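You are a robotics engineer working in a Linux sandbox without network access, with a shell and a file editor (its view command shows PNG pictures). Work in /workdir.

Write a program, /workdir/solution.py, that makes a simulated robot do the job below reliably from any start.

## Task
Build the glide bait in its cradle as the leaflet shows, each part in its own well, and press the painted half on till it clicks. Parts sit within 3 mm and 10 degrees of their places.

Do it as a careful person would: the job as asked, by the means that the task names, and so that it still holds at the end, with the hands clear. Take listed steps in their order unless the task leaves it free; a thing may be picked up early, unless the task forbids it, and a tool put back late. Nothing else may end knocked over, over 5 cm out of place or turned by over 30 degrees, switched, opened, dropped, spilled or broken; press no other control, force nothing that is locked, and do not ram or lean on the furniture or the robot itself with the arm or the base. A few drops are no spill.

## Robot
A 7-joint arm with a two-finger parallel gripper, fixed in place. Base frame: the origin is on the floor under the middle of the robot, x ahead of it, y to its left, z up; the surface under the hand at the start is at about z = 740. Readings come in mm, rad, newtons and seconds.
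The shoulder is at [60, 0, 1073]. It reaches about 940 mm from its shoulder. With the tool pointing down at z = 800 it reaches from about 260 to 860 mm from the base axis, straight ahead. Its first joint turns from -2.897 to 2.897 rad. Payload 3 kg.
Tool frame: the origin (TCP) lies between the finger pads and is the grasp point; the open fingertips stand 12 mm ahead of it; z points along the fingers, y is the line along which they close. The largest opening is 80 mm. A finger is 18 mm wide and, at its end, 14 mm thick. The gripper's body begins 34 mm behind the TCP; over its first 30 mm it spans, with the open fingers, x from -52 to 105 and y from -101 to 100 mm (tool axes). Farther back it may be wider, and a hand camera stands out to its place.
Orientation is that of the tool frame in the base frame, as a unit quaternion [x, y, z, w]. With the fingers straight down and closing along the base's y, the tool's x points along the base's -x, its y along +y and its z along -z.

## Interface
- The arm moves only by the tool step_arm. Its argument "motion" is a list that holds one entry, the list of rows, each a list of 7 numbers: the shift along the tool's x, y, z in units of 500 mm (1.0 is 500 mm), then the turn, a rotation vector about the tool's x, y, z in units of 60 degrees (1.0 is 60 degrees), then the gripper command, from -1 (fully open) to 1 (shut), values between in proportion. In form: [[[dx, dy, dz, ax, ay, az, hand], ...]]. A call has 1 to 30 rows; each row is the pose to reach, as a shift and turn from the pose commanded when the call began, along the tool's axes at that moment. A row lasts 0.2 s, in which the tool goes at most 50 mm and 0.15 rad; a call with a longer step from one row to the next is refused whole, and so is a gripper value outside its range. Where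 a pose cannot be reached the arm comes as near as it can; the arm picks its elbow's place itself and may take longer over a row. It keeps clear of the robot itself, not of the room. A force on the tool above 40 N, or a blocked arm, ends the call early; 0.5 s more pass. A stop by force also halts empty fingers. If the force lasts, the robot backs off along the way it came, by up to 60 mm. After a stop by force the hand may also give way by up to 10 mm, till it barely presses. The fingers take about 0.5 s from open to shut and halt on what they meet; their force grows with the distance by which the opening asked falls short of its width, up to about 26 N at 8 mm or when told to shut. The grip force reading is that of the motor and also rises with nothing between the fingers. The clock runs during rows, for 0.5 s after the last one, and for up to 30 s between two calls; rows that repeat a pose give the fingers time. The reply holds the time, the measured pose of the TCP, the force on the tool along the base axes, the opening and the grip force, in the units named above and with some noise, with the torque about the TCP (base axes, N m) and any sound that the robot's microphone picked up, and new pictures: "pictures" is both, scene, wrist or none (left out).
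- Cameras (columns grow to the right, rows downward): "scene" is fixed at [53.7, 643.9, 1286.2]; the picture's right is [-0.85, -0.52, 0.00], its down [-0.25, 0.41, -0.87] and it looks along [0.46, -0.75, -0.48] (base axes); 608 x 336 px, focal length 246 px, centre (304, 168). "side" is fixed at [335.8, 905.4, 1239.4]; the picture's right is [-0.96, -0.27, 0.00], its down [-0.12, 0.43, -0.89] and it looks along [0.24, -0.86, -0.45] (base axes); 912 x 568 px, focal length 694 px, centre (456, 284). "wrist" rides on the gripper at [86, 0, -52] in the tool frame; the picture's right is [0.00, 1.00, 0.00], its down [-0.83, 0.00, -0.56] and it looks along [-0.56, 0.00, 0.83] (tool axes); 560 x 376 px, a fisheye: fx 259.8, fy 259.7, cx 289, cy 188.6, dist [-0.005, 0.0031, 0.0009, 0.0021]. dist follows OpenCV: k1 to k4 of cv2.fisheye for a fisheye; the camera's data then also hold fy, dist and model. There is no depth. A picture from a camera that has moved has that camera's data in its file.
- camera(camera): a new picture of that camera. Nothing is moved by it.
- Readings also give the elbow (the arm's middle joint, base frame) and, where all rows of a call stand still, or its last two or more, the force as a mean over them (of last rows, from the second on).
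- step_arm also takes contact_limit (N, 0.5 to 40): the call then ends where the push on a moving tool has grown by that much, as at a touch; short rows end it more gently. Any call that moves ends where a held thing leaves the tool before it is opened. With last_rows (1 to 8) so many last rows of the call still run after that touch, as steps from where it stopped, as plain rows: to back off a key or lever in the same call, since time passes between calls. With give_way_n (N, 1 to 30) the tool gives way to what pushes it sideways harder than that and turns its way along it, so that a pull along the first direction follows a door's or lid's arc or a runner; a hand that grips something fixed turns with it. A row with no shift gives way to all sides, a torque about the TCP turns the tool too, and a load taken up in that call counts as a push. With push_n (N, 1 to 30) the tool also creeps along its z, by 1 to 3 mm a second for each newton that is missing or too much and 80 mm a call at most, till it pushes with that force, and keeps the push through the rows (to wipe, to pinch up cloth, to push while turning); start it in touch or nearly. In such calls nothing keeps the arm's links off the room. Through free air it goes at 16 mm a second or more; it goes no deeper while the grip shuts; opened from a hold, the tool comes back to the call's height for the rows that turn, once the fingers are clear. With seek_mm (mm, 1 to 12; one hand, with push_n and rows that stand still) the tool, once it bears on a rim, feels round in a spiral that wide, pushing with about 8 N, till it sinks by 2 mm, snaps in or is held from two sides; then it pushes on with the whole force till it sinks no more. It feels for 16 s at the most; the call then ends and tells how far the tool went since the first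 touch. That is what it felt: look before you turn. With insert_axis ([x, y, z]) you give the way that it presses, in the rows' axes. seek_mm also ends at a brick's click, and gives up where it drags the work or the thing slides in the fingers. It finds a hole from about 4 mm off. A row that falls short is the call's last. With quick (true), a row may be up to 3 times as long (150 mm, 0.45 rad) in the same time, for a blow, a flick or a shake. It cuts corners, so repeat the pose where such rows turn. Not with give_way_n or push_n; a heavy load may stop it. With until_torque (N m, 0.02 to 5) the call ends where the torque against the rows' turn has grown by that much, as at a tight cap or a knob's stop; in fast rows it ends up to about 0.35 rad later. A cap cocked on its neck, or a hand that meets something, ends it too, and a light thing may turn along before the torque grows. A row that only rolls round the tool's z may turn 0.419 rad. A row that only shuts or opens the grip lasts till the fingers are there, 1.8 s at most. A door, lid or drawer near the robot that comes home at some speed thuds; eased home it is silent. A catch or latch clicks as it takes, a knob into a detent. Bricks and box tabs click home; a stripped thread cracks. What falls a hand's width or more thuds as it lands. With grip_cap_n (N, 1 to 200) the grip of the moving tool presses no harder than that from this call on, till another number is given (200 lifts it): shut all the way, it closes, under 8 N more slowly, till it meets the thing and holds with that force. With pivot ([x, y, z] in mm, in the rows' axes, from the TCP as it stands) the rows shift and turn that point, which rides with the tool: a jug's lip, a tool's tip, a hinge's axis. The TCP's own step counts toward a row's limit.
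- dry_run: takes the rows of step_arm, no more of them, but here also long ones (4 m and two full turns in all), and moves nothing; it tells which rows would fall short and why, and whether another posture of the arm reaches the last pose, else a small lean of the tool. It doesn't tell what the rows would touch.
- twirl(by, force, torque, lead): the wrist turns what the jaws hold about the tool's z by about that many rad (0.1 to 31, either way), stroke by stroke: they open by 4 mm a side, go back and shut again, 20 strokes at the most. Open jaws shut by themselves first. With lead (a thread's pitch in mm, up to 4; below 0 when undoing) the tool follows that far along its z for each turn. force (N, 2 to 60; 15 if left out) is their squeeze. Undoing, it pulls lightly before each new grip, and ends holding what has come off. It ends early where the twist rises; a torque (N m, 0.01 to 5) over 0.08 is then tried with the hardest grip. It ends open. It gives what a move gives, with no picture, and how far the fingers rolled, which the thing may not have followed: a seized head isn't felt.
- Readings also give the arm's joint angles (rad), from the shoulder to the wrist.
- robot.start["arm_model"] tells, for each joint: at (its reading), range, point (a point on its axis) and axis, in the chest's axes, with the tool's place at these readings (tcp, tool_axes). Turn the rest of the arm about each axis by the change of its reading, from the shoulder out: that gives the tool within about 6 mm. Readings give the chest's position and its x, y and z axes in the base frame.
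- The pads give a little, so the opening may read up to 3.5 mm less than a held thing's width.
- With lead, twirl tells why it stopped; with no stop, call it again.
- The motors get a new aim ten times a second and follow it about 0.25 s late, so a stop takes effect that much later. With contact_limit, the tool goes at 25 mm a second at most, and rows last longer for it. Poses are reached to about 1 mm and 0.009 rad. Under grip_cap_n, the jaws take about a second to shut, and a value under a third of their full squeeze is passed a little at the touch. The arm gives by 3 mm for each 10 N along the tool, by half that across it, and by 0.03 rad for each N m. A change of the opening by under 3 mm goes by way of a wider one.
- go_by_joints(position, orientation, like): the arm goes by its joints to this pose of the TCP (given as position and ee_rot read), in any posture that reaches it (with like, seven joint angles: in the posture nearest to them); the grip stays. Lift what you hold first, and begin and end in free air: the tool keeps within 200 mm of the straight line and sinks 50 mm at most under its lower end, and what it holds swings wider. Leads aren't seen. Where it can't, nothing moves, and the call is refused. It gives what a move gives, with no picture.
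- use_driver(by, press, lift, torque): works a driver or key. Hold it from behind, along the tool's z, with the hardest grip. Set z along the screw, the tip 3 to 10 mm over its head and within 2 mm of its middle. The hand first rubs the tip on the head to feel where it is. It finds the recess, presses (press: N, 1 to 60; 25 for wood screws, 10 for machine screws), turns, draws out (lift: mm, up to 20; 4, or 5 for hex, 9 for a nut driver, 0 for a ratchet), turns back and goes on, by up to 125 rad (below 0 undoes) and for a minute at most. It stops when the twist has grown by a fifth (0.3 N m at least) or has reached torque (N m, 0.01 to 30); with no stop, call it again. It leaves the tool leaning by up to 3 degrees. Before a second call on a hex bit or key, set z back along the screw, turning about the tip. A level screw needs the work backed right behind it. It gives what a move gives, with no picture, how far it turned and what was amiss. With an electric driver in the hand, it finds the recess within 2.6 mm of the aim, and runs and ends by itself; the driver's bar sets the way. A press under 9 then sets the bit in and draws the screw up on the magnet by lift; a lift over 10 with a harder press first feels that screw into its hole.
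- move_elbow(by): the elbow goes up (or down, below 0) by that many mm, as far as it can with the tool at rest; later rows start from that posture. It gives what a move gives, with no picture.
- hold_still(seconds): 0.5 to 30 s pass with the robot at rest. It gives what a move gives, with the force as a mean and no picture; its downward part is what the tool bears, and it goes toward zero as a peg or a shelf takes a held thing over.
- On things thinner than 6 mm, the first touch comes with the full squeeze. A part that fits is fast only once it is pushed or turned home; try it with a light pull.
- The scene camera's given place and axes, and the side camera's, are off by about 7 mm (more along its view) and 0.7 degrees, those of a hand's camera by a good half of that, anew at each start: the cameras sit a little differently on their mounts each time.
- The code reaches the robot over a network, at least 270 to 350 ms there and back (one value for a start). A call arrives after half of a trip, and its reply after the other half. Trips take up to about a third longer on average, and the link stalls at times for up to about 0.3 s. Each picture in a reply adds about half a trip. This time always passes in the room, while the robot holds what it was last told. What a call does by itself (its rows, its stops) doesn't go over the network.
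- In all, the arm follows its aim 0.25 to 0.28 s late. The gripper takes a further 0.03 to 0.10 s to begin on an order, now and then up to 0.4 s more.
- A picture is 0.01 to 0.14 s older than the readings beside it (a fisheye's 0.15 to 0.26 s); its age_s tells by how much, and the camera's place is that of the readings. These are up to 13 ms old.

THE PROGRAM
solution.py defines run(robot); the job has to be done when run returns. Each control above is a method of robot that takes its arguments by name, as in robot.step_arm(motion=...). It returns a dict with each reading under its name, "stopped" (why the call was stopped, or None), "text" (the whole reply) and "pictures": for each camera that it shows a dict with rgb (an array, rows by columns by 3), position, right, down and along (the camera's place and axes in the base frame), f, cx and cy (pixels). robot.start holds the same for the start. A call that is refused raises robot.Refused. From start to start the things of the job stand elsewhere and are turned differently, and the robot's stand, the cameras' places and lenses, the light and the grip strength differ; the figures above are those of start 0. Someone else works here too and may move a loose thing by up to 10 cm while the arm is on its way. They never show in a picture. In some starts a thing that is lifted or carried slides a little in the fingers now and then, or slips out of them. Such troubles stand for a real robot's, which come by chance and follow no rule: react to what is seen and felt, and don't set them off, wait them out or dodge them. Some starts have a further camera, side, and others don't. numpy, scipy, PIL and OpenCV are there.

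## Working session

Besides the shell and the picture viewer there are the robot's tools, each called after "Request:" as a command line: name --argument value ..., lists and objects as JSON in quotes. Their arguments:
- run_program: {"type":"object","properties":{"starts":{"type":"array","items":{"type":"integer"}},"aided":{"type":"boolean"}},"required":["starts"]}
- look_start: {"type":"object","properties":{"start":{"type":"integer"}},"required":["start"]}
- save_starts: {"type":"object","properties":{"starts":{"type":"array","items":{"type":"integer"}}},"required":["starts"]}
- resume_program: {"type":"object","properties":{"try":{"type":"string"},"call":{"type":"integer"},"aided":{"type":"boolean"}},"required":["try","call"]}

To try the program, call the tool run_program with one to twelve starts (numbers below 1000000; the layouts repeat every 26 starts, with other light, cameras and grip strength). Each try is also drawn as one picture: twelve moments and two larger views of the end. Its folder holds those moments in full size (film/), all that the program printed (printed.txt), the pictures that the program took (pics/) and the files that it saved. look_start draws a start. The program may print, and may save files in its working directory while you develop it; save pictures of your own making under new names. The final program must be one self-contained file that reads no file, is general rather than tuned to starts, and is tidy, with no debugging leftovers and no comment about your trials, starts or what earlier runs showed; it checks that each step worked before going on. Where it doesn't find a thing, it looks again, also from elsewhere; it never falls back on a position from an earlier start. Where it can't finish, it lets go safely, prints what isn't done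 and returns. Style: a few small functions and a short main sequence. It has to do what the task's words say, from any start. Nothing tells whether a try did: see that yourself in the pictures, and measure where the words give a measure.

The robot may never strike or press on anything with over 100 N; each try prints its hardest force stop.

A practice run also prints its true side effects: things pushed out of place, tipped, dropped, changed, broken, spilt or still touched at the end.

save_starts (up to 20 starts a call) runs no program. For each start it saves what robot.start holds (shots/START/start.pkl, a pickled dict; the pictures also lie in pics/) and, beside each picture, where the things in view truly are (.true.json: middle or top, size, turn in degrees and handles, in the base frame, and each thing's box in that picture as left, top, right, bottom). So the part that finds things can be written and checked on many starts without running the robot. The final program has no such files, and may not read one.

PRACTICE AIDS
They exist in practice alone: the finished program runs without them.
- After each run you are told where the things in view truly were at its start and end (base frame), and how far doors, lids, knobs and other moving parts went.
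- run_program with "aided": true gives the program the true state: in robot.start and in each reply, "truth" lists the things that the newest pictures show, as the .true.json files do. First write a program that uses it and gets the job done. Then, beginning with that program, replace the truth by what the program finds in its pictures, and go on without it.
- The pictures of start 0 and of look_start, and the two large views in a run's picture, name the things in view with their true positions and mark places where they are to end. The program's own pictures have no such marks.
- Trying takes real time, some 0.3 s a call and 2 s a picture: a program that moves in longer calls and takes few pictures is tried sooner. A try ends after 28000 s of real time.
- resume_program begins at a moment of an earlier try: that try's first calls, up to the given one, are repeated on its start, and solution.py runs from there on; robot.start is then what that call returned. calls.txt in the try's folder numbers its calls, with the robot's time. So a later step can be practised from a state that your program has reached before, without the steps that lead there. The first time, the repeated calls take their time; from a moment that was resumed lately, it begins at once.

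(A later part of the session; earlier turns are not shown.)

```bash
cd /workdir; cat src/32_find.py src/40_arm.py
```

```text
# ------------------------------------------------------------------------------------------------- finding things
def plane_points(frame, xs, ys, z):
    """A map of points on a level plane: rows go with y, columns with x."""
    return apply(frame, at_height(np.stack(np.meshgrid(xs, ys), -1), z))


def likeness(name, scale):
    """A rough top view of one of the three large things on the wooden board."""
    xs, ys = np.arange(-168, 168.), np.arange(-48, 48.) if name == "cradle" else np.arange(-40, 40.)
    xy = grid(ys, xs)[:, ::-1]
    image = np.tile(np.float32((150, 105, 60)), (len(xy), 1))
    if name == "cradle":
        image[inside(rectangle(*CRADLE[:4]), xy)] = (55, 55, 55)
    image[inside(OUTLINE, xy)] = COLOURS[name]
    if name == "lower half":
        image[(norm(xy[:, None] - [well[1:] for well in LEAFLET], axis=2) < 6).any(1)] = (70, 60, 45)
    image = cv2.GaussianBlur(image.reshape(len(ys), len(xs), 3), (0, 0), 2)
    return np.log(cv2.resize(image, None, fx=1 / scale, fy=1 / scale, interpolation=cv2.INTER_AREA) + 10)


def spot(name, view, z, scale=4):
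    """The pose in which the large thing looks most like the picture, and how like it is (1 at best)."""
    span, image, best = np.arange(-700, 701, scale), likeness(name, scale), (-1, None)
    frame = pose(at_height(view.eye[:2] + 150 * unit(view.camera[:2, 2]), 0))
    points = plane_points(frame, span, span, z)
    top = np.log(view.sample(cv2.GaussianBlur(view.rgb, (0, 0), 0.7), points).astype(np.float32) + 10)
    unseen = ~view.sees(points)
    top[unseen] = top[~unseen].mean(0) + np.random.default_rng(0).normal(0, 0.3, (unseen.sum(), 3))
    for yaw in range(0, 180, 3):
        turned = cv2.warpAffine(top, cv2.getRotationMatrix2D((len(span) // 2,) * 2, yaw, 1), top.shape[:2],
                                borderMode=cv2.BORDER_REFLECT)
        for flip in (0, 1):
            scores = cv2.matchTemplate(turned, np.rot90(image, 2 * flip).copy(), cv2.TM_CCOEFF_NORMED)
            _, score, _, corner = cv2.minMaxLoc(scores)
            if score > best[0]:
                xy = span[0] + scale * (corner + (np.array(image.shape[1::-1]) - 1) / 2)
                best = score, frame @ pose(R=rot(z=yaw)) @ pose((*xy, z), rot(z=180 * flip))
    return best[::-1]


def oddness(top):
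    """How much each point of a top view stands out from the straight bands that run through it."""
    odd = []
    for axis in (0, 1):
        coarse = cv2.resize(top, None, fx=1 / (1 + 3 * axis), fy=1 / (4 - 3 * axis), interpolation=cv2.INTER_AREA)
        band = median_filter(coarse, size=(1, 23, 1) if axis else (23, 1, 1))
        difference = top - cv2.resize(band, top.shape[1::-1])
        grey = difference.mean(2, keepdims=True)
        odd.append(np.sqrt(grey[..., 0] ** 2 + 4 * np.square(difference - grey).sum(2)))
    return np.minimum(np.minimum(*odd), 0.8)


def mosaic(views, frame):
    """The bench from above: its oddness, its logarithmic colour less the table's, where it was seen, and the
    table's colour."""
    points = plane_points(frame, MAP_X, MAP_Y, BOARD_Z)
    total = np.zeros(points.shape[:2] + (5,), np.float32)
    for view in views:
        rays = view.eye - points
        weight = np.clip((unit(rays)[..., 2] - 0.55) / 0.3, 0, 1) * (200 / norm(rays, axis=2)) ** 2
        x, y, w, h = cv2.boundingRect((weight > 0).astype(np.uint8))
        box = np.s_[y:y + h, x:x + w]
        top = np.log(view.sample(cv2.GaussianBlur(view.rgb, (0, 0), 0.6), points[box]).astype(np.float32) + 8)
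        total[box] += np.dstack([oddness(top), top, np.ones((h, w))]) * (weight[box] * view.sees(points[box]))[..., None]
    seen, mean = total[..., 4] > 0.1, total / (total[..., 4:] + 1e-6)
    table = np.median(mean[seen & (MAP_Y < BOARD[2] - 10)[:, None]], 0)
    return mean[..., 0] * seen, mean[..., 1:4] - table[1:4], seen, table[1:4]


def edge_maps(view, middle, half=170):
    """Blurred maps of the edges round a point, one below the other for eight directions, and their corner."""
    corner = np.round(view.project(middle)) - half
    uv = np.stack(np.meshgrid(np.arange(2 * half), np.arange(2 * half)), -1) + corner
    maps = [edginess(view.edge_strength(uv, np.array([np.cos(a), np.sin(a)]))) for a in np.arange(8) * np.pi / 8]
    return np.vstack([cv2.GaussianBlur(m.astype(np.float32), (0, 0), 1.5) for m in maps]), corner


def rough_poses(kind, views, middle, doubt, grounds, ups):
    """Poses of a part within `doubt` of a point, for each way that it may lie, with the best-fitting ones first."""
    shape, found, thin = SHAPES[kind], [], 1 + (kind in PLATES) + (doubt > 6)
    maps = [edge_maps(view, middle) for view in views]
    centre = (shape.points.max(0) + shape.points.min(0)) / 2
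    size = norm(shape.points - centre, axis=1).max()
    shifts = at_height(grid(*[np.linspace(-1, 1, 2 * doubt + 5) * (doubt + size / 2.5)] * 2), 0)
    for up in ups:
        turns = [0] if kind in RADII and up[2] > 0.99 else np.linspace(0, 360, int(12 + 1.8 * size), endpoint=False)
        for R, ground in ((rot(z=turn) @ swing(up, UP), ground) for turn in turns for ground in grounds):
            T = pose(at_height(middle[:2] - (R @ centre)[:2], ground - (shape.points @ R[2]).min()), R)
            scores = np.zeros(len(shifts))
            for view, (image, corner) in zip(views, maps):
                P, uv, normals, _, length = (a[::thin] for a in seen_edges(shape, T, view))
                if len(P):
                    sheet = np.round(np.arctan2(normals[:, 1], normals[:, 0]) * 8 / np.pi) % 8 * image.shape[1]
                    moved = view.project(P.mean(0) + shifts) - view.project(P.mean(0))
                    spots = np.clip((uv - corner)[:, None] + moved, 0, image.shape[1] - 1)
                    scores += length @ (lookup(image, spots + sheet[:, None, None] * (0, 1)) - 0.25)
            found.append((scores.max(), pose(shifts[scores.argmax()]) @ T))
    return [T for _, T in sorted(found, key=lambda item: -item[0])]


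def merit(kind, T, views, between=False):
    share, length = match(SHAPES[kind], T, views, between)
    return (share - 0.4) * np.sqrt(length)


def tint_at(point, views, grey):
    spots = point + grid(*[[-1.5, 0, 1.5]] * 3)[None]
    colour = np.median(np.log(np.vstack([view.sample(view.rgb, spots)[0] for view in views]) + 8.), 0) - grey
    return colour[::2] - colour[1]


def rest_ups(kind):
    """The directions in a part that may point up when it rests on level ground."""
    return np.array([UP, *unit(np.array(RESTS[kind], float))])


def rested(kind, T):
    """The pose T, turned into the nearest way of resting if it differs from that by no more than a fit may."""
    ups = rest_ups(kind)
    if kind in RADII:
        ups = np.array([UP, -UP, unit(T[2, :3] * (1, 1, 0))])
    elif kind in WIRES:
        ups = np.vstack([ups, ups @ equals(kind)[1, :3, :3]])
    up = ups[angle(ups, T[2, :3]).argmin()]
    near = angle(up, T[2, :3]) < (3 if kind in PLATES else 7)
    return pose(T[:3, 3], swing(T[:3, :3] @ up, UP) @ T[:3, :3]) if near else T


def identify(thing, views, grounds, others, leaning):
    """Which of its kinds the thing is and how it lies, apart from the other parts, whose points are given.
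    With `leaning` it need not rest on level ground."""
    found = []
    for kind in thing.kinds:
        rough = rough_poses(kind, views, thing.middle, thing.doubt, grounds, rest_ups(kind))[:10]
        if leaning:
            middle = thing.middle if thing.doubt <= 6 else Thing([], None).put(kind, rough[0]).middle
            ups = SPHERE[(SPHERE @ rest_ups(kind).T).max(1) > 0.6]
            rough += rough_poses(kind, views, middle, 6, grounds, ups)[:10]
        found += [(kind, fit(SHAPES[kind], T, views, NEAR, (10, 10, 10, 20, 20, 20))) for T in rough]
    return max(found, key=lambda item: merit(*item, views) - 100 * any(norm(item[1][:3, 3] - p) < 6 for p in others))
# ------------------------------------------------------------------------------------------------- the arm
def azimuth(p):
    return np.degrees(np.arctan2(p[..., 1] - SHOULDER[1], p[..., 0] - SHOULDER[0]))


def to_turns(T):
    """Tool poses as rows of x, y, z, a lean about x and about y, and a yaw on the side that the wrist allows."""
    axis = np.cross(-UP, T[..., :3, 2])
    lean = unit(axis) * angle(-UP, T[..., :3, 2])[..., None]
    level = Rot.from_rotvec(-lean, degrees=True).as_matrix() @ T[..., :3, :3] @ DOWN
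    middle = azimuth(T[..., :3, 3]) + WRIST_MIDDLE
    yaw = (np.degrees(np.arctan2(level[..., 1, 0], level[..., 0, 0])) - middle + 180) % 360 - 180 + middle
    return np.concatenate([T[..., :3, 3], lean[..., :2], yaw[..., None]], -1)


def from_turns(q):
    lean, yaw = Rot.from_rotvec(q[..., 3:] * (1, 1, 0), degrees=True), Rot.from_rotvec(q[..., 3:] * UP, degrees=True)
    return pose(q[..., :3], (lean * yaw).as_matrix() @ DOWN)


def path(poses, step=40, turn=7.5):
    """The poses in steps from the first of the given ones through the others, with a halt at each."""
    corners, steps = to_turns(np.array(poses)), []
    for a, b in zip(corners[:-1], corners[1:]):
        n = max(norm(b[:3] - a[:3]) / step, norm(b[3:] - a[3:]) / turn)
        steps += list(np.linspace(a, b, int(n) + 2))
    return from_turns(np.array(steps[1:]))


def in_reach(T, spare=0):
    """Which of the tool poses the arm can take."""
    p, along = T[..., :3, 3] - SHOULDER, T[..., :3, 2]
    side = unit(np.cross(UP, p))
    wrist = p - 207 * along - 88 * unit(np.cross(along, side))
    span, out = norm(wrist, axis=-1), np.cross(side, UP)
    forearm = np.arccos(np.clip((392.8 ** 2 + span ** 2 - 326.6 ** 2) / (2 * 392.8 * span), -1, 1))
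    lean_out = np.arctan2(np.sum(along * out, -1), -along[..., 2])
    bend = 77.9 - np.degrees(lean_out + forearm - np.arcsin(wrist[..., 2] / span))
    roll = to_turns(T)[..., 5] - azimuth(T[..., :3, 3]) - WRIST_MIDDLE
    return (span < 712 - spare) & (span > 270) & (bend > spare - 27) & (abs(roll) < 152 - spare)


class Arm:
    """The robot, with the pose last commanded (`aim`), the one last measured (`tool`) and the sounds heard."""

    def __init__(self, robot):
        self.robot, self.reply, self.sounds = robot, robot.start, ""
        self.aim, self.grip = self.tool, self.reply["opening"]
        self.mount = pose(CAMERA_AT @ CAMERA_AXES)

    @property
    def tool(self):
        return pose(self.reply["position"], Rot.from_quat(self.reply["ee_rot"]).as_matrix())

    def send(self, poses, **options):
        """One call of step_arm.  Tells whether it ran to its end."""
        steps = inv(self.aim) @ np.array(poses)
        rows = np.c_[steps[:, :3, 3] / 500, rotvec(steps) / 60, np.full(len(steps), max(1 - self.grip / 40, -1))]
        self.reply = self.robot.step_arm(motion=[rows.tolist()], **options)
        self.sounds += str(self.reply.get("heard", ""))
        note("HEARD", self.reply["heard"]) if self.reply.get("heard") else 0  #dev
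        done = not self.reply["stopped"] and "out of reach" not in self.reply["text"]
        if "on the row's line" in self.reply["text"]:
            line = unit((poses[-1] - self.aim)[:3, 3])
            self.aim = pose(line * (line @ (self.tool - self.aim)[:3, 3])) @ self.aim
        else:
            self.aim = poses[-1] if done else self.tool
        return done

    def move(self, *poses, step=40, rest=0, pictures="none", **options):
        """Moves through the poses and rests there for so many rows.  Tells whether nothing stopped it."""
        steps = path([self.aim, *poses], step)
        steps = [*steps, *[steps[-1]] * rest]
        while len(steps) > 22:
            if not self.send(steps[:20], **options):
                return False
            steps = steps[20:]
        return self.send(steps, pictures=pictures, **options)

    def go(self, *poses, **options):
        if not self.move(*poses, **options):
            raise Trouble(self.reply["stopped"] or "the arm fell short")

    def fingers(self, opening):
        self.grip = opening
        self.send([self.aim])

    def holds(self, width):
        """Whether the shut fingers hold something of that width, or of any if it is None."""
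        return self.reply["opening"] > 1 and (width is None or width - 4.2 < self.reply["opening"] < width + 1.5)

    def picture(self, *poses, step=40):
        """Moves through the poses and takes a picture at rest.  The aim, only roughly known after a stop, is
        drawn a little toward the pose measured there."""
        self.go(*poses, step=step, rest=4, pictures="wrist")
        off = inv(self.aim) @ self.tool
        note("off", (self.tool - self.aim)[:3, 3], rotvec(off))  #dev
        self.aim = self.aim @ pose(0.12 * off[:3, 3], rot(*0.12 * rotvec(off)))
        return View(self.reply["pictures"]["wrist"], self.tool, self.reply["opening"], self.mount)


def aimed(target, R, distance, right=0, up=20):
    """The tool pose, turned by R, in whose picture the target shows so many degrees off the middle."""
    ray = unit(np.stack(np.broadcast_arrays(np.tan(np.radians(right)), -np.tan(np.radians(up)), 1), -1))
    local = CAMERA_AT + np.asarray(distance)[..., None] * ray @ CAMERA_AXES.T
    return pose(target - np.einsum("...ij,...j->...i", R, local), R)
```

```bash
cd /workdir; cat src/50_bench.py src/60_plan.py
```

```text
# ------------------------------------------------------------------------------------------------- the bench
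HAND = np.vstack([box_points(low, high, 14 if high[2] > -100 else 28) for low, high in HAND_BOXES])
HAND = HAND[(HAND[:, 2] > -62) | (abs(HAND[:, 0]) > 53) | (abs(HAND[:, 1]) > 54) | (abs(HAND[:, 0]) == 34)]
FINGER = np.vstack([box_points((-FINGER_HALF, 0, -4), (FINGER_HALF, FINGER_THICK, TIP), 6),
                    box_points((-FINGER_HALF, 2, -30), (FINGER_HALF, 24, -17), 9)])


def finger_points(opening):
    one = FINGER + (0, opening / 2, 0)
    return np.vstack([one, one * (1, -1, 1)])


def cells(points):
    """The rows and columns of bench points in the maps."""
    return tuple(np.clip(np.round(points[..., k] - axis[0]), 0, len(axis) - 1).astype(int)
                 for k, axis in ((1, MAP_Y), (0, MAP_X)))


def grown(image, by):
    return cv2.dilate(image.astype(np.uint8) if image.dtype == bool else image,
                      cv2.getStructuringElement(cv2.MORPH_ELLIPSE, (2 * by + 1,) * 2))


def stamp(heights, points, top=None):
    """Raises a height map under the convex outline of the points."""
    hull = cv2.convexHull(np.int32(cells(points)[::-1]).T)
    x, y, w, h = cv2.boundingRect(hull)
    mask, box = cv2.fillConvexPoly(np.zeros((h, w), np.uint8), np.int32(hull - (x, y)), 1), heights[y:y + h, x:x + w]
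    np.maximum(box, points[:, 2].max() if top is None else top, out=box, where=mask > 0)


def fixtures(sheet=pose((0, SHEET_FOOT, 0))):
    """The height map of what stands on the bench anyway, with the middle of the leaflet's foot at the given pose."""
    heights = np.full((len(MAP_Y), len(MAP_X)), TABLE_Z, np.float32)
    for box in [BOARD, CRADLE, WALL, *BLOCKS]:
        stamp(heights, rectangle(*box[:4]), box[4])
    for box in BINS:
        stamp(heights, rounded(*box[:4], 20), box[4])
    for post in POSTS:
        stamp(heights, circle(4, 8, post), 0)
    x, y, _ = np.moveaxis(plane_points(inv(sheet), MAP_X, MAP_Y, 0), -1, 0)
    return np.maximum(heights, TABLE_Z + y * SHEET_SLOPE * (abs(x) < SHEET_HALF + 1), dtype=np.float32)


def sheet_pose(brightness):
    """Where the leaflet's foot and its sides part the light paper from the dark table in a map."""
    x, y, turn = grid(np.arange(-24, 25, 2), SHEET_FOOT + np.arange(-10, 24), np.arange(-5, 5.1, 0.5)).T
    poses, rise = pose(np.c_[x, y, 0 * x], rot(z=turn)), 0
    for inward, sign in ((2, 1), (-2, -1)):
        rim = np.vstack([grid(np.arange(-200, 201, 16), [inward]),
                         grid((SHEET_HALF - inward) * np.array([1, -1]), np.arange(3, 12))])
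        rise += sign * brightness[cells(apply(poses, at_height(rim, 0)))].sum(1)
    return poses[rise.argmax()] @ pose((0, (BOARD_Z - TABLE_Z) / 2, 0))


class Thing:
    """Something loose.  Till it has been located, only the kinds it may be, its rough outline, how much it stands
    out (weight) and how far off it may lie (doubt) are known."""

    def __init__(self, kinds, outline, weight=1., doubt=6):
        self.kinds, self.outline, self.weight, self.doubt, self.T = kinds, outline, weight, doubt, None

    @property
    def middle(self):
        return (self.outline.min(0) + self.outline.max(0)) / 2

    def put(self, kind, T):
        self.kinds, self.T, self.outline, self.doubt = [kind], T, apply(T, SHAPES[kind].points), 6
        if kind == "painted half":
            self.outline = apply(T, at_height(OUTLINE, HALF_THICK))
        return self

    def covers(self, point):
        return norm(self.outline[:, :2] - point[:2], axis=1).min() < 9

    def solids(self):
        """Convex pieces that cover it: a part's peg is taller than its wire or plate."""
        if self.T is None or self.kinds[0] in RADII or self.kinds[0] in COLOURS:
            return [self.outline]
        peg = (abs(SHAPES[self.kinds[0]].points[:, :2]) < (6.1, 3.1)).all(1)
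        return [self.outline[peg], self.outline[~peg]]


class Bench:
    """What is known of the bench: its frame, the halves, the loose parts and the seated ones by their wells.
    `face` is the bait's frame, which has some play in the cradle; `give` is how far the hand may nudge the leaflet
    and the bins back."""

    def __init__(self, frame):
        self.frame, self.face, self.ground, self.grey, self.give = frame, frame, fixtures(), None, 0
        self.halves, self.loose, self.seated = {}, [], {}

    def local(self, points):
        return apply(inv(self.frame), points)

    def well(self, well):
        return self.face @ pose((*well[1:], SEAT_Z))

    def put_half(self, name, T):
        self.halves[name] = Thing([], None).put(name, T)

    def follow(self, views):
        """Follows the bait's play in the cradle.  Tells whether the pictures show it there."""
        shape = face_shape([well for well in LEAFLET if well not in self.seated])
        T = fit(shape, self.face, views, (5, *NEAR), (1, 1, 0.02, 0.005, 0.005, 0.4))
        note("face", (inv(self.frame) @ T)[:3, 3], heading(inv(self.frame) @ T), match(shape, T, views))  #dev
        if match(shape, T, views)[0] < 0.45:
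            return False
        self.face = T
        self.put_half("lower half", T)
        for well, thing in self.seated.items():
            thing.put(well[0], self.well(well))
        return True

    def heights(self, without=None):
        behind = (MAP_Y > BOARD[3] + 1)[:, None]
        heights = np.where(behind, np.minimum(self.ground, np.roll(self.ground, self.give, 0)), self.ground)
        for thing in [*self.halves.values(), *self.loose, *self.seated.values()]:
            for solid in thing.solids() if thing is not without and thing.weight > 0.2 else []:
                stamp(heights, self.local(solid))
        return heights

    def grounds(self, thing):
        """The heights of the level grounds near a thing, in the base frame."""
        around = at_height(grid(*[np.arange(-thing.doubt - 8, thing.doubt + 9)] * 2), 0)
        near = self.heights(thing)[cells(self.local(thing.middle + around))]
        levels = [z for z in (TABLE_Z, BOARD_Z, CRADLE_Z, 0) if (abs(near - z) < 0.5).sum() > 40]
        return self.frame[2, 3] + np.array(levels or [np.median(near)])

    def gaps(self, tools, opening, without=None, load=np.zeros((0, 3))):
        """For each tool pose, the least height over what is under them: of the fingers with their load, and of
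        the hand less a margin."""
        tools = (inv(self.frame) @ tools).astype(np.float32)
        for points, heights in ((np.vstack([finger_points(opening), load]), grown(self.heights(without), 1)),
                                (HAND, grown(self.heights(), 7) + 2)):
            moved = (apply(batch, points) for batch in np.array_split(tools, len(tools) // 500 + 1))
            yield np.concatenate([(P[..., 2] - heights[cells(P)]).min(1) for P in moved])

    def room(self, *pose_and_opening, **carried):
        return np.minimum(*self.gaps(*pose_and_opening, **carried))

    def take_stock(self, views):
        """Lists the loose things in the pictures: fins by their colour, the others by standing out."""
        odd, colour, free, self.grey = mosaic(views, self.frame)
        tint = cv2.GaussianBlur(colour[..., ::2] - colour[..., 1:2], (0, 0), 1)
        hue = np.where(free & (norm(tint, axis=2) > 0.6), np.degrees(np.arctan2(tint[..., 1], tint[..., 0])), 180)
        self.ground, self.loose = fixtures(sheet_pose(colour.mean(2))), []
        for cloth in patches(abs(hue + 5) < 20, 2500):
            stamp(self.ground, cloth, CLOTH_TOP)
        taken = self.heights() > CRADLE_Z - 1
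        free &= ~taken
        doubtful = (grown(taken & (MAP_Y < BOARD[3])[:, None], 14) | grown(self.ground > BOARD_Z + 1, 4)) > 0
        for kind, (low, high) in HUES.items():
            found = patches(free & (hue > low) & (hue < high), 200)
            sizes = [np.minimum(norm(tint[cells(p)], axis=1), 2) @ np.where(doubtful[cells(p)], 0.3, 1) for p in found]
            if found and all(well[0] != kind for well in self.seated):
                fin = Thing([kind], self.rough_outline(found[np.argmax(sizes)]))
                self.loose.append(fin)
        free &= self.heights() == self.ground
        doubtful |= grown(self.heights() > self.ground, 16) > 0
        odd, tint = cv2.GaussianBlur(odd * free, (0, 0), 4), cv2.GaussianBlur(tint, (0, 0), 1.7)
        for j, i in np.argwhere((odd == grown(odd, 10)) & (odd > 0.14) & free):
            off = {kind: norm(tint[j, i] - TINTS[kind]) for kind in TINTS}
            kinds = [kind for kind in TINTS if off[kind] < min(off.values()) + 0.25]
            outline = self.rough_outline(circle(8, 8, (MAP_X[i], MAP_Y[j])))
            self.loose.append(Thing(kinds, outline, odd[j, i] * (0.25 if doubtful[j, i] else 1)))

    def mislay(self, kind, point):
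        """Lists a part as lying somewhere round a point."""
        self.loose.append(Thing([kind], self.rough_outline(circle(20, 8, self.local(point)[:2])), 3, doubt=24))
        return self.loose[-1]

    def rough_outline(self, xy):
        ground = min(np.median(self.ground[cells(xy)]), CRADLE_Z)
        return apply(self.frame, np.vstack([at_height(xy, ground), at_height(xy, ground + 19)]))


def patches(mask, least):
    """The bench points of each patch of a map with so many cells at least, the largest first."""
    _, labels, stats, _ = cv2.connectedComponentsWithStats(cv2.morphologyEx(np.uint8(mask), cv2.MORPH_OPEN, np.ones((3, 3))))
    large = [k + 1 for k in np.argsort(-stats[1:, 4]) if stats[k + 1, 4] >= least]
    return [np.argwhere(labels == k)[:, ::-1] + (MAP_X[0], MAP_Y[0]) for k in large]


# ------------------------------------------------------------------------------------------------- planning
def route(bench, start, end, opening, **carried):
    """The lowest clear way between two tool poses, as the poses to go through."""
    ways = [[end]]
    for lift, back in grid([0, 15, 35, 70, 120, 180], [0, 50, 120]):
        top = max(start[2, 3], end[2, 3]) + lift
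        ways.append([pose(at_height(T[:2, 3] - back * unit(T[:2, 3] - SHOULDER[:2]), top), T[:3, :3])
                     for T in (start, end)] + [end])
    steps = [path([start, *way], 9, 5) for way in ways]
    gaps = np.split(bench.room(np.concatenate([[start, end], *steps]), opening, **carried),
                    np.cumsum([2] + [len(s) for s in steps[:-1]]))
    enough = min(gaps[0].min() - 0.5, 8)
    faults = [max(enough - gap.min(), 0) + 0.5 * (~in_reach(s, -4)).sum() for gap, s in zip(gaps[1:], steps)]
    return ways[np.argmin(faults)]


def awkwardness(tools):
    """A cost for tool poses that lean, twist the wrist or lie at the edge of the arm's reach."""
    q = to_turns(tools)
    roll = q[:, 5] - azimuth(q[:, :3]) - WRIST_MIDDLE
    return np.square(norm(q[:, 3:5], axis=1) / 30) + np.square(roll / 150) ** 2 + 0.7 * ~in_reach(tools, 14)


def next_look(bench, thing, earlier, tool, opening):
    """A tool pose for a close, open view of the thing from another side than in the earlier ones, or None."""
    size = norm(thing.outline[:, :2] - thing.middle[:2], axis=1).max()
    yaw, pitch, farther, right, up = grid(np.arange(0, 360, 15), [-20, 0, 15], [0, 25, 60, 110], [-28, 0, 28],
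                                          [-5, 19]).T
    yaw = yaw + to_turns(tool)[5]
    tools = aimed(thing.middle, rot(z=yaw) @ rot(y=pitch) @ DOWN, 90 + 0.8 * size + farther, right, up)
    rays = apply(tools, [CAMERA_AT])[:, 0] - thing.middle
    cost = farther / 25 + awkwardness(tools) + np.maximum(angle(rays, UP) - 30, 0) / 8 + 0.5 * (right == 0)
    cost += abs(to_turns(tools)[:, 5] - to_turns(tool)[5]) / 70
    if earlier:
        cost += np.maximum(50 - np.min([angle(rays, view.eye - thing.middle) for view in earlier], 0), 0) / 6
    sights = bench.local(thing.middle + unit(rays)[:, None] * np.arange(18, 110, 4)[:, None])
    cost += 6 * (sights[..., 2] < grown(bench.ground, 9)[cells(sights)]).any(1)
    cost += 12 * (sights[..., 2] < bench.ground[cells(sights)]).any(1)
    cost[~in_reach(tools, 6) | (bench.room(tools, opening) < 8)] = np.inf
    return tools[cost.argmin()] if np.isfinite(cost.min()) else None


def grips_on(kind, side, width, face, pitches):
    """The grips on two faces of a peg, whose half sizes are given; `side` turns y across them."""
    pitch, deep, aside = grid(pitches, np.arange(-5, 8), np.arange(-10, 11, 2)).T
    tools = pose(R=side @ rot(y=pitch) @ DOWN) @ pose(np.c_[aside, 0 * deep, deep - TIP])
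    touching = grid(np.linspace(-face[0], face[0], 6), [0], np.linspace(-face[1], face[1], 16)) @ side.T
    x, _, z = np.moveaxis(apply(inv(tools), touching), -1, 0)
    cover = np.clip(np.minimum(FINGER_HALF - abs(x), TIP - z) / 2 + 0.5, 0, 1).mean(1) * face[1] / 7.5
    x, y, z = np.moveaxis(apply(inv(tools), SHAPES[kind].points), -1, 0)
    in_the_way = (abs(y) > width / 2 + 0.3) & (abs(x) < FINGER_HALF + 1.1) & (z < TIP + 1.1) | (z < -28)
    ok = (cover > 0.12) & ~in_the_way.any(1)
    cost = 14 * np.maximum(0.38 - cover, 0) + np.square(aside / 7) + np.maximum(deep - 3, 0) / 10
    return tools[ok], np.full(ok.sum(), width), cost[ok]


@cache
def grips(kind):
    """The ways to hold a part: tool poses in its frame, the widths between the fingers, and costs."""
    if kind in RADII:
        r = RADII[kind]
        sets = [(rot(), 2 * r, (1, 7.5), np.arange(-90, 90, 5)), (rot(x=90), 18, (0.7 * r, 0.7 * r), [0])]
    else:
        sets = [(rot(z=turn), *((12, (2.5, 7.5)) if turn % 180 else (6, (5, 7.5))), np.arange(-180, 180, 6))
                for turn in (0, 90, 180, 270)]
        sets += [(rot(x=turn) @ rot(y=90), 18, (2, 5), np.arange(0, 360, 15)) for turn in (-90, 90)]
    return [np.concatenate(column) for column in zip(*[grips_on(kind, *one) for one in sets])]


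def righted(kind, T):
    """The part's pose and those into which the closing fingers would tip a leaning peg, each with the angle and
    with the width that the fingers have to close on for it."""
    up, found = T[2, :3], [(T, 0, 0)]
    for k, width, axis in ((0, 12, (0, 1, 0)), (1, 6, (-1, 0, 0))) if kind not in RADII else ():
        lean = np.degrees(np.arctan(up[k] / (up[2] + 1e-9)))
        if 6 < abs(lean) < 52 and abs(up[1 - k]) < 0.6:
            foot = pose(np.eye(3)[k] * (1 - width / 2) * np.sign(up[k]) - 9 * UP * np.sign(up[2]))
            found += [(T @ foot @ pose(R=rot(*np.multiply(axis, share * lean))) @ inv(foot), abs(share * lean), width)
                      for share in (0.35, 0.7, 1)]
    return found


class Plan(NamedTuple):
    """How to take a part: the tool's pose for it, the grip in the part's frame, and where the part is to go."""
    pick: np.ndarray
    grip: np.ndarray
    width: float
    opening: float
    place: np.ndarray
    into_well: bool
    cost: float


def cheapest(bench, tools, costs, opening, without):
    """For each grip (a column of tool poses), the best of those that are in reach and clear: its row and cost."""
    costs = np.where(-tools[..., 2, 2] > 0.55, costs, np.inf)
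    open_ = np.isfinite(costs)
    costs[open_] += np.where(in_reach(tools[open_]), awkwardness(tools[open_]), np.inf)
    openings = np.broadcast_to(opening, costs.shape)
    for width in np.unique(openings):
        chosen = np.isfinite(costs) & (openings == width)
        if chosen.any():
            fingers, hand = bench.gaps(tools[chosen], width, without)
            costs[chosen] += np.where(np.minimum(fingers, hand) > 0.6, 0.5 / np.maximum(fingers, 0.6)
                                      + 2 / (np.maximum(hand, 0) + 1), np.inf)
    return costs.argmin(0), costs.min(0)


def plan_move(bench, thing, places, place_costs, into_well):
    """The best way to take the thing to one of the places (poses of the part), or None."""
    kind = thing.kinds[0]
    holds, widths, costs = grips(kind)
    short = np.maximum(1 - apply(holds, [(-FINGER_HALF, 0, TIP), (FINGER_HALF, 0, TIP)])[..., 2].min(1), 0)
    if into_well:
        over_plate = (widths == 12) | (kind != "tail fin")
        costs = np.where((short < 4) & (holds[:, 2, 2] < -0.8) & over_plate, costs + short / 2.5, np.inf)
    usable = np.flatnonzero(np.isfinite(costs))
    variants = [(T @ S, *rest) for T, *rest in righted(kind, thing.T) for S in equals(kind)]
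    starts, tips, needed = map(np.array, zip(*variants))
    tipping = np.where((needed[:, None] == widths[usable]) | (tips[:, None] == 0), tips[:, None] / 14, np.inf)
    gaps = 8 + 2 * np.round(tips / 5)[:, None]
    picks = starts[:, None] @ holds[usable]
    rows, pick_costs = cheapest(bench, picks, tipping + costs[usable], widths[usable] + gaps, thing)
    order = np.argsort(pick_costs)[:np.isfinite(pick_costs).sum()]
    turns = np.unique(np.round(holds[usable[order], :3, :3], 3) + 0, axis=0, return_inverse=True)[1]
    best = [k for turn in np.unique(turns) for k in order[turns == turn][:40 if into_well else 12]]
    if not best:
        return None
    chosen = usable[best]
    ends = places[:, None] @ pose(short[chosen, None] * UP * into_well)
    spots, total = cheapest(bench, ends @ holds[chosen], place_costs[:, None] + pick_costs[best], widths[chosen], thing)
    k = total.argmin()
    if np.isinf(total[k]):
        return None
    row, g = rows[best[k]], chosen[k]
    return Plan(picks[row, best[k]], holds[g], widths[g], widths[g] + gaps[row, 0], ends[spots[k], k], into_well, total[k])


def plan_insertion(bench, thing, well):
    places = bench.well(well) @ np.array([S for S in equals(well[0]) if S[2, 2] > 0])
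    return plan_move(bench, thing, places, np.zeros(len(places)), True)


def free_spot(bench, thing):
    """A point of the table in front of the cradle with nothing near it."""
    heights = bench.heights(thing)
    spots = [xy for xy in grid([0, 90, -90, 180, -180, 270, -270], [-160, -210])
             if heights[cells(xy + grid(*[np.arange(-80, 81, 2)] * 2))].max() < BOARD_Z - 1]
    if not spots:
        raise Trouble("there is no room on the table")
    spot = min(spots, key=lambda xy: norm(xy - bench.local(thing.middle)[:2] / 3))
    return apply(bench.frame, at_height(spot, TABLE_Z))


def standing(kind, R, spot):
    """The poses of a part, turned by R, that just touches the table at the spot."""
    return pose(spot - (R[..., 2, :] @ SHAPES[kind].points.T).min(-1)[..., None] * UP, R)


def plan_parking(bench, thing):
    """A way to stand the thing up on a free spot of the table, or else to lay it there."""
    kind, spot = thing.kinds[0], free_spot(bench, thing)
    tilts = np.array([(0, 0), (6, 0), (-6, 0), (0, 6), (0, -6), (0, 12), (0, -12)])
    upright = rot(*tilts.T), np.square(norm(tilts, axis=1) / 6)
    as_it_lies = (thing.T @ equals(kind))[:, :3, :3], np.zeros(len(equals(kind)))
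    for stances, costs in upright, as_it_lies:
        yaw, k = grid(np.arange(0, 360, 30), np.arange(len(costs))).T
        R = rot(z=yaw) @ stances[k]
        astray = angle(R[:, :, 0], bench.face[:3, 0]) / 90 * (kind not in RADII)
        plan = plan_move(bench, thing, standing(kind, R, spot), costs[k] + astray, False)
        if plan:
            return plan


def plan_fetching(bench, thing):
    """A way to bring a part out of a far or tight place, holding it by whatever comes between the fingers."""
    kind, plans = thing.kinds[0], []
    yaw, pitch, roll, aside, high = grid(np.arange(0, 360, 10), [-32, -20, 0, 20, 32, 42, 50], [-12, 0, 12],
                                         [-14, -7, 0, 7, 14], [1.5, 5, 10]).T
    R = rot(z=yaw) @ rot(y=pitch) @ rot(x=roll) @ DOWN
    tools = pose(thing.T[:3, 3], R) @ pose(np.c_[aside, 0 * aside, 0 * aside - TIP])
    lowest = apply(tools, finger_points(24))[..., 2].min(1)
    tools = tools @ pose(((thing.outline[:, 2].min() + high - lowest) / R[:, 2, 2])[:, None] * UP)
    for tool in tools[in_reach(tools)]:
        x, y, z = apply(inv(tool), thing.outline).T
        between, firm = (abs(x) < FINGER_HALF + 1.5) & (z < TIP + 1.5), (abs(x) < FINGER_HALF - 1) & (z < TIP - 2)
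        if firm.sum() > 10 and np.ptp(y[between]) < 50 and z.min() > -28:
            tool = tool @ pose((0, (y[between].min() + y[between].max()) / 2, 0))
            plans.append((tool, 40 / firm.sum() + np.ptp(y[between]) / 10, 4 * np.ceil(np.ptp(y[between]) / 4) + 6))
    if plans:
        tools, costs, openings = map(np.array, zip(*plans))
        costs = cheapest(bench, tools[None], costs[None], openings[None], thing)[1]
        if np.isfinite(costs.min()):
            pick, spot = tools[costs.argmin()], free_spot(bench, thing)
            place = standing(kind, rot(z=azimuth(spot) - azimuth(pick[:3, 3])) @ thing.T[:3, :3], spot)
            return Plan(pick, inv(thing.T) @ pick, None, openings[costs.argmin()], place, False, costs.min())


def plan_step(bench, thing, well):
    """What to do with a part next: take it to its well, or first to the table where it can be held better."""
    for bench.give in (0, 8, 16, 24):
        plan = plan_insertion(bench, thing, well)
        if not plan or plan.cost > 7 and thing.weight < 2:
            plan = plan_parking(bench, thing) or plan_fetching(bench, thing) or plan
        if plan:
            break
    note("give", bench.give) if bench.give else 0  #dev
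    bench.give = 0
    return plan
```

```bash
cd /workdir; cat src/70_look.py src/80_handle.py
```

```text
# ------------------------------------------------------------------------------------------------- looking
def way(arm, bench, end, **carried):
    return route(bench, arm.aim, end, arm.reply["opening"], **carried)


def overview(arm, bench, name):
    """The rough pose of the cradle or of a half, from high above."""
    tag("overview")  #dev
    for turn in (22, -8, 52):
        tool = pose(SHOULDER * (1, 1, 0) + rot(z=turn) @ (516, 0, 1020), rot(z=turn) @ DOWN)
        view = arm.picture(*way(arm, bench, tool) if bench else [tool])
        T, likely = spot(name, view, TABLE_TOP + (33 if name == "lower half" else 23))
        note("spot", name, T[:3, 3], heading(T), likely)  #dev
        if likely > 0.5:
            return T
    raise Trouble(f"the {name} is not to be seen")


def look_over(arm, bench, T, count):
    """Pictures of a large thing from poses that differ as much as can be."""
    along, yaw, pitch, right = grid([-75, 0, 75], np.linspace(-1, 1, 9) * (30 + 10 * count), [-12, 0, 28], [-20, 20]).T
    R = rot(z=azimuth(T[:3, 3]) + WRIST_MIDDLE + yaw) @ rot(y=pitch) @ DOWN
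    tools = aimed(apply(T, along[:, None] * (1, 0, 0)), R, 165, right, 12)
    tools = tools[in_reach(tools, 10) & (bench.room(tools, 80) > 15)]
    if not len(tools):
        raise Trouble("there is no room for a look")
    q, chosen = to_turns(tools) / (100, 100, 100, 25, 25, 80), [awkwardness(tools).argmin()]
    while len(chosen) < count:
        chosen.append(norm(q[:, None] - q[chosen], axis=2).min(1).argmax())
    return [arm.picture(*way(arm, bench, tools[k])) for k in sorted(chosen, key=lambda k: q[k, 5])]


def locate_large(arm, bench, name, T=None, calibrate=False):
    """The exact pose of the cradle or of a half, which is expected at T, if that is given.  The painted half's
    outline tells little about its tilt, so a level pose on one of the grounds is preferred for it."""
    shape, mount = SHAPES[name], arm.mount.copy()
    for _ in range(3):
        T = overview(arm, bench, name) if T is None else T
        tag("cal" if calibrate else name)  #dev
        views, found = look_over(arm, bench, T, 8 if calibrate else 5 if shape.painted else 3), []
        starts = [(T, (30, 30, 10, 2, 2, 10), 0)]
        starts += [(pose(at_height(T[:2, 3], bench.frame[2, 3] + z), rot(z=heading(T))), LEVEL, credit)
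                   for z, credit in LID_LEVELS if shape.painted]
        for (start, spread, credit), flip in product(starts, (0, 180)):
            arm.mount[:] = mount
            T = fit(shape, start @ pose(R=rot(z=flip)), views, FAR, spread, calibrate=calibrate)
            found.append((match(shape, T, views)[0] + credit, T, arm.mount.copy()))
        share, T, arm.mount[:] = max(found, key=lambda item: item[0])
        note("located", name, bench.local(T[:3, 3]), rotvec(inv(bench.frame) @ T), [f[0] for f in found])  #dev
        if share > 0.72:
            return T
        T, arm.mount[:] = None, mount
    raise Trouble(f"the {name} could not be located")


def get_bearings(arm):
    """Finds the bench and the lower half, and calibrates the camera on the way."""
    frame = raised(overview(arm, None, "cradle"), -CRADLE_Z)
    bench = Bench(frame if apply(inv(frame), SHOULDER)[1] < 0 else frame @ pose(R=rot(z=180)))
    bench.put_half("lower half", locate_large(arm, bench, "lower half", calibrate=True))
    note("mount", arm.mount[:3, 3] - CAMERA_AT @ CAMERA_AXES, rotvec(arm.mount))  #dev
    bench.frame = bench.face = levelled(locate_large(arm, bench, "cradle", bench.frame))
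    return bench


def survey(arm, bench, shift=0):
    """Goes over the whole bench and lists the loose parts."""
    views = []
    tag("survey")  #dev
    for k, x in enumerate((-390, -220, 50, 230, 410)):
        for y in (-190, -70, 50, 170)[::(-1) ** (k + 1)]:
            tool = bench.frame @ pose((x + shift, y + 86 - shift, TABLE_Z + 147), rot(z=90) @ DOWN)
            while not in_reach(tool, 8) and norm(tool[:2, 3]) > 500:
                tool[:2, 3] -= 10 * unit(tool[:2, 3] - SHOULDER[:2])
            views.append(arm.picture(*way(arm, bench, tool)))
    bench.take_stock(views)
    note("stock", [(t.kinds[0][:3], *bench.local(t.middle)[:2].round().astype(int).tolist(), round(float(t.weight), 2)) for t in bench.loose if t.weight > 0.17])  #dev


def locate(arm, bench, thing):
    """Finds out what the thing is and how it lies.  Returns the pictures of it, or None if nothing is there."""
    views = []
    others = [other.T[:3, 3] for other in (*bench.loose, *bench.seated.values())
              if other.T is not None and other is not thing]
    tag("locate")  #dev
    while len(views) < 4 and (tool := next_look(bench, thing, views, arm.aim, arm.reply["opening"])) is not None:
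        views.append(arm.picture(*way(arm, bench, tool)))
        if len(views) < 2:
            continue
        kind, T = identify(thing, views, bench.grounds(thing), others, leaning=len(views) > 2)
        share, tint = match(SHAPES[kind], T, views)[0], tint_at(T[:3, 3], views, bench.grey)
        if RADII.get(kind) == 6:
            kind = min(("weight", "rattle"), key=lambda kind: norm(tint - TINTS[kind]))
        note("see", thing.kinds, thing.weight, kind, bench.local(T[:3, 3]), "up", T[2, :3], share, tint, T=T, kind=kind)  #dev
        if share > (0.6 if len(views) == 2 else 0.52) and norm(tint - TINTS.get(kind, tint)) < 0.65:
            thing.put(kind, rested(kind, T)).weight = max(thing.weight, 0.3)
            bench.loose = [other for other in bench.loose if other.T is not None or not thing.covers(other.middle)]
            return views
        if share < (0.33 if thing.weight > 0.2 else 0.5):
            break
    bench.loose.remove(thing)


def find(arm, bench, kind):
    """A loose part of the kind, located, and the pictures of it.  Fainter marks are looked at only after new
    surveys."""
    for least, shift in ((0.2, 25), (0.08, -20), (0, None)):
        for thing in sorted(bench.loose, key=lambda thing: -thing.weight):
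            if kind in thing.kinds and thing.weight > least and thing in bench.loose:
                views = locate(arm, bench, thing)
                if views and thing.kinds == [kind]:
                    return thing, views
        if shift is not None:
            survey(arm, bench, shift)
    raise Trouble(f"no {kind} is to be found")


def seat_height(bench, well, views):
    """How far the peg in a well stands above its place; infinite if it is not seen there."""
    shape, place = SHAPES[well[0]], bench.well(well)
    starts = [raised(place, z) for z in (0, 3, 6, 9)]
    if well[0] in PLATES:
        out = unit(shape.points.mean(0) * (1, 1, 0))
        edge = pose(out * (38 if well[0] == "tail fin" else 11))
        starts += [place @ edge @ pose(R=rot(*tilt * np.cross(UP, out))) @ inv(edge) for tilt in (3, 6, 9, 12)]
    found = [fit(shape, T, views, NEAR[1:], (0.3, 0.3, 2, 2, 2, 2), between=True) for T in starts]
    share, height = max([(match(shape, T, views, True)[0], (T - place)[2, 3]) for T in found if (T - place)[2, 3] > -2]
                        + [(0.45, np.inf)])
    note("seat", well[0], height, share)  #dev
    return height


def look_at(arm, bench, thing, count):
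    """Close pictures of a thing from different sides."""
    views = []
    tag("look at")  #dev
    for _ in range(count):
        tool = next_look(bench, thing, views, arm.aim, arm.reply["opening"])
        views += [] if tool is None else [arm.picture(*way(arm, bench, tool))]
    return views


def in_hand(kind, held, view):
    """The held thing's pose in the tool's frame: as before, unless the picture shows that it has slid."""
    shape, T = SHAPES[kind], view.tool @ held
    starts = [view.tool @ pose((x, 0, z)) @ held for x, z in grid([0, -3, 3, -6, 6, -9, 9], [0, -3, 3])]
    found = [fit(shape, start, [view], NEAR, (2, 0.2, 1, 0.5, 5, 0.5), held[:3, :3].T, between=True) for start in starts]
    best = max(found, key=lambda T: merit(kind, T, [view], True))
    slide = norm(apply(best, shape.points) - apply(T, shape.points), axis=1).max()
    note("in hand", (inv(view.tool) @ best - held)[:3, 3], held[:3, :3] @ rotvec(inv(T) @ best), slide, match(shape, T, [view], True)[0], match(shape, best, [view], True)[0], view.opening, T=best, T0=T, kind=kind)  #dev
    gain = match(shape, best, [view], True)[0] - match(shape, T, [view], True)[0]
    return inv(view.tool) @ best if slide > 2.5 and gain > 0.2 else held


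# ------------------------------------------------------------------------------------------------- handling
def drawn_back(tool, by=25):
    return tool @ pose((0, 0, -by))


def close_on(arm, tool, width):
    """Brings the open fingers to the pose, shuts them and checks that they hold something of that width."""
    arm.move(tool, step=4, contact_limit=6)
    note("approach", bool(arm.reply["stopped"]), apply(inv(arm.tool), tool[:3, 3]), arm.reply["ft_force"])  #dev
    if norm((arm.tool - tool)[:3, 3]) > 3:
        raise Trouble("the fingers met something on their way")
    arm.fingers(0)
    note("closed", arm.reply["opening"], width, arm.reply["ft_force"])  #dev
    if not arm.holds(width):
        raise Trouble("the fingers did not close on it as planned")


def take(arm, bench, thing, plan, views):
    """Picks a part up.  Returns its pose in the tool's frame."""
    shape = SHAPES[thing.kinds[0]]
    arm.fingers(plan.opening)
    tag("hover")  #dev
    view = arm.picture(*way(arm, bench, drawn_back(plan.pick)))
    T = fit(shape, thing.T, views + [view], NEAR[2:], (2, 2, 2, 3, 3, 3), between=True)
    note("hover", T[:3, 3] - thing.T[:3, 3], match(shape, T, [view], True), T=T, kind=thing.kinds[0])  #dev
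    if match(shape, T, [view], True)[0] < 0.25:
        raise Trouble("it is not where it was")
    tool = pose((T - thing.T)[:3, 3]) @ plan.pick
    close_on(arm, tool, plan.width)
    held = pose(apply(inv(arm.tool), tool[:3, 3]) * (1, 0, 1)) @ inv(plan.grip)
    arm.go(drawn_back(raised(arm.aim, 14), 8), step=10)
    return held


def carry(arm, bench, thing, place, held):
    """Brings the held thing to a pose.  Returns how it sits in the fingers there, and a picture."""
    load = apply(held, SHAPES[thing.kinds[0]].points[::3])
    tag("carry")  #dev
    view = arm.picture(*way(arm, bench, place @ inv(held), without=thing, load=load), step=30)
    if not arm.holds(None):
        raise Trouble("it slipped out of the fingers")
    return in_hand(thing.kinds[0], held, view), view


def lower(arm, tool, limit):
    """Lowers the tool to a pose, or till it meets that force.  Returns how far short it stays."""
    arm.move(raised(tool, -0.5), step=2.5, contact_limit=limit)
    note("lowered", (arm.tool - tool)[:3, 3], arm.reply["ft_force"], bool(arm.reply["stopped"]))  #dev
    return (arm.tool - tool)[2, 3]


def set_in(arm, bench, thing, seat, held):
    """Lowers the held thing into its seat, a pose in the bait's frame; where it meets a rim, it looks again and
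    then tries the points round about.  Tells whether it is in, and how it sits in the fingers."""
    for attempt, aside in enumerate(np.vstack([np.zeros((2, 2)), circle(1.7, 6), circle(3.3, 10)])):
        if attempt in (0, 1, 2, 8):
            held, view = carry(arm, bench, thing, raised(bench.face @ seat, 17), held)
            if thing in bench.loose:
                bench.follow([view])
        tool = bench.face @ pose((*aside, 0)) @ seat @ inv(held)
        arm.go(raised(tool, 13), step=10)
        if lower(arm, tool, 5) < 3.3:
            return True, held
    arm.go(raised(arm.aim, 20), step=10)
    return False, held


def let_go(arm, by):
    """Opens the fingers by so much and draws them back.  Returns a picture from there."""
    arm.fingers(min(arm.reply["opening"] + by, 80))
    tag("let go")  #dev
    return arm.picture(drawn_back(arm.aim), step=10)


def put_down(arm, bench, thing, place, held):
    """Sets the held thing down on the bench."""
    held, _ = carry(arm, bench, thing, raised(place, 12), held)
    lower(arm, raised(place @ inv(held), -4), 2.5)
    thing.put(thing.kinds[0], arm.tool @ held).weight = 2
    let_go(arm, 14)


def upright_at(bench, point):
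    """The tool's pose with the fingertips at a point of the bait's frame, closing along the bait."""
    tools = bench.face @ pose(np.add(point, TIP * UP), rot(z=np.array([90, 270])) @ DOWN)
    return tools[awkwardness(tools).argmin()]


def press(arm, bench, point, force):
    """Presses with the shut fingertips on a point of the bait's frame.  Returns how far above it they end."""
    tool = upright_at(bench, point)
    arm.go(*way(arm, bench, raised(tool, 18)))
    arm.fingers(0)
    arm.move(raised(tool, -1 - force / 2), step=1.2, contact_limit=force)
    height = (arm.tool - tool)[2, 3]
    note("pressed", point, height, arm.reply["ft_force"], arm.reply["stopped"])  #dev
    arm.go(raised(tool, 25), step=10)
    return height


def ease_tail(arm, bench, well):
    """The tail fin overhangs and tips out of its well unless its peg leans on the well's front wall.  So it is
    pushed flat and forward, and then let go slowly from under a finger.  Returns a picture of it."""
    tool = upright_at(bench, (*well[1:], 2.8))
    arm.fingers(20)
    if norm((arm.aim - tool)[:3, 3]) < 16:
        tool = tool @ pose(R=rot(z=180 * (angle(arm.aim[:3, 0], tool[:3, 0]) > 90)))
        arm.go(raised(tool, 2), step=2)
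    else:
        arm.go(*way(arm, bench, raised(tool, 24)), raised(tool, 12), rest=2)
    arm.move(tool, step=0.7, contact_limit=4)
    arm.fingers(0)
    arm.go(pose(-0.8 * bench.face[:3, 0]) @ arm.aim, rest=3)
    arm.fingers(20)
    tag("ease")  #dev
    return arm.picture(raised(arm.aim, 18), step=0.7)


def back_off(arm):
    """Lets go of what may be left between the fingers and rises."""
    arm.fingers(min(max(arm.reply["opening"] + 6, arm.grip), 80))
    arm.move(drawn_back(raised(arm.aim, 30), 20), step=15, rest=2)


# ------------------------------------------------------------------------------------------------- the parts
def sits(arm, bench, well, views):
    """Makes sure that a part sits in its well, and presses it down if it stands high.  If it does not sit, it is
    listed as loose again."""
    thing = bench.seated[well]
    for attempt in range(8):
        bench.follow(views)
        height = seat_height(bench, well, views)
        if height < SEATED:
            return True
        if attempt and height > 10 or attempt == (7 if well[0] == "tail fin" else 3):
            break
        if well[0] == "tail fin" and height < 10:
            ease_tail(arm, bench, well)
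        elif attempt:
            press(arm, bench, (*well[1:], 9 + SEAT_Z), 5)
        views = look_at(arm, bench, thing, 2)
    del bench.seated[well]
    bench.mislay(well[0], thing.T[:3, 3])
    return False


def move_part(arm, bench, thing, views, well):
    """Takes a part to its well, or to the table if it cannot be held for that.  Tells whether it is in the well."""
    plan = plan_step(bench, thing, well)
    if not plan:
        thing.weight = 0.21
        raise Trouble("the fingers have no room")
    note("plan", well, "insert" if plan.into_well else "park", plan.cost, plan.width, plan.opening, "lean", angle(plan.pick[:3, 2], -UP), angle((plan.place @ plan.grip)[:3, 2], -UP), "grip", plan.grip[:3, 3])  #dev
    held, place = take(arm, bench, thing, plan, views), plan.place
    if plan.into_well:
        done, held = set_in(arm, bench, thing, inv(bench.face) @ place, held)
        if done:
            view = ease_tail(arm, bench, well) if well[0] == "tail fin" else let_go(arm, 5)
            bench.loose.remove(thing)
            bench.seated[well] = thing.put(well[0], bench.well(well))
            return sits(arm, bench, well, [view])
        place = standing(well[0], place[:3, :3], free_spot(bench, thing))
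    put_down(arm, bench, thing, place, held)
    return False


def fill(arm, bench, well):
    """Gets a part into the well.  After a mishap it looks for the part under the hand, then everywhere."""
    for _ in range(8):
        thing, views = find(arm, bench, well[0])
        try:
            if move_part(arm, bench, thing, views, well):
                return
        except Trouble as trouble:
            print(f"{well[0]}: {trouble}")
            note("TROUBLE", well[0], trouble)  #dev
            if arm.grip == 0 and thing in bench.loose:
                bench.loose.remove(thing)
                thing = bench.mislay(well[0], arm.tool[:3, 3])
            back_off(arm)
            if thing in bench.loose and not locate(arm, bench, thing):
                survey(arm, bench)
    raise Trouble(f"a {well[0]} is not in its well")


def fill_all(arm, bench):
    """Fills the wells in the leaflet's order and goes over them all once more."""
    for _ in range(3):
        for well in LEAFLET:
            if well not in bench.seated:
                checkpoint(arm, bench)  #dev
                fill(arm, bench, well)
        checkpoint(arm, bench)  #dev
        tag("check")  #dev
        views = look_over(arm, bench, bench.face, 4)
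        if not bench.follow(views):
            raise Trouble("the lower half has left the cradle")
        if all([seat_height(bench, well, views) < SEATED or sits(arm, bench, well, views) for well in LEAFLET]):
            return
    raise Trouble("not all parts sit in their wells")
```

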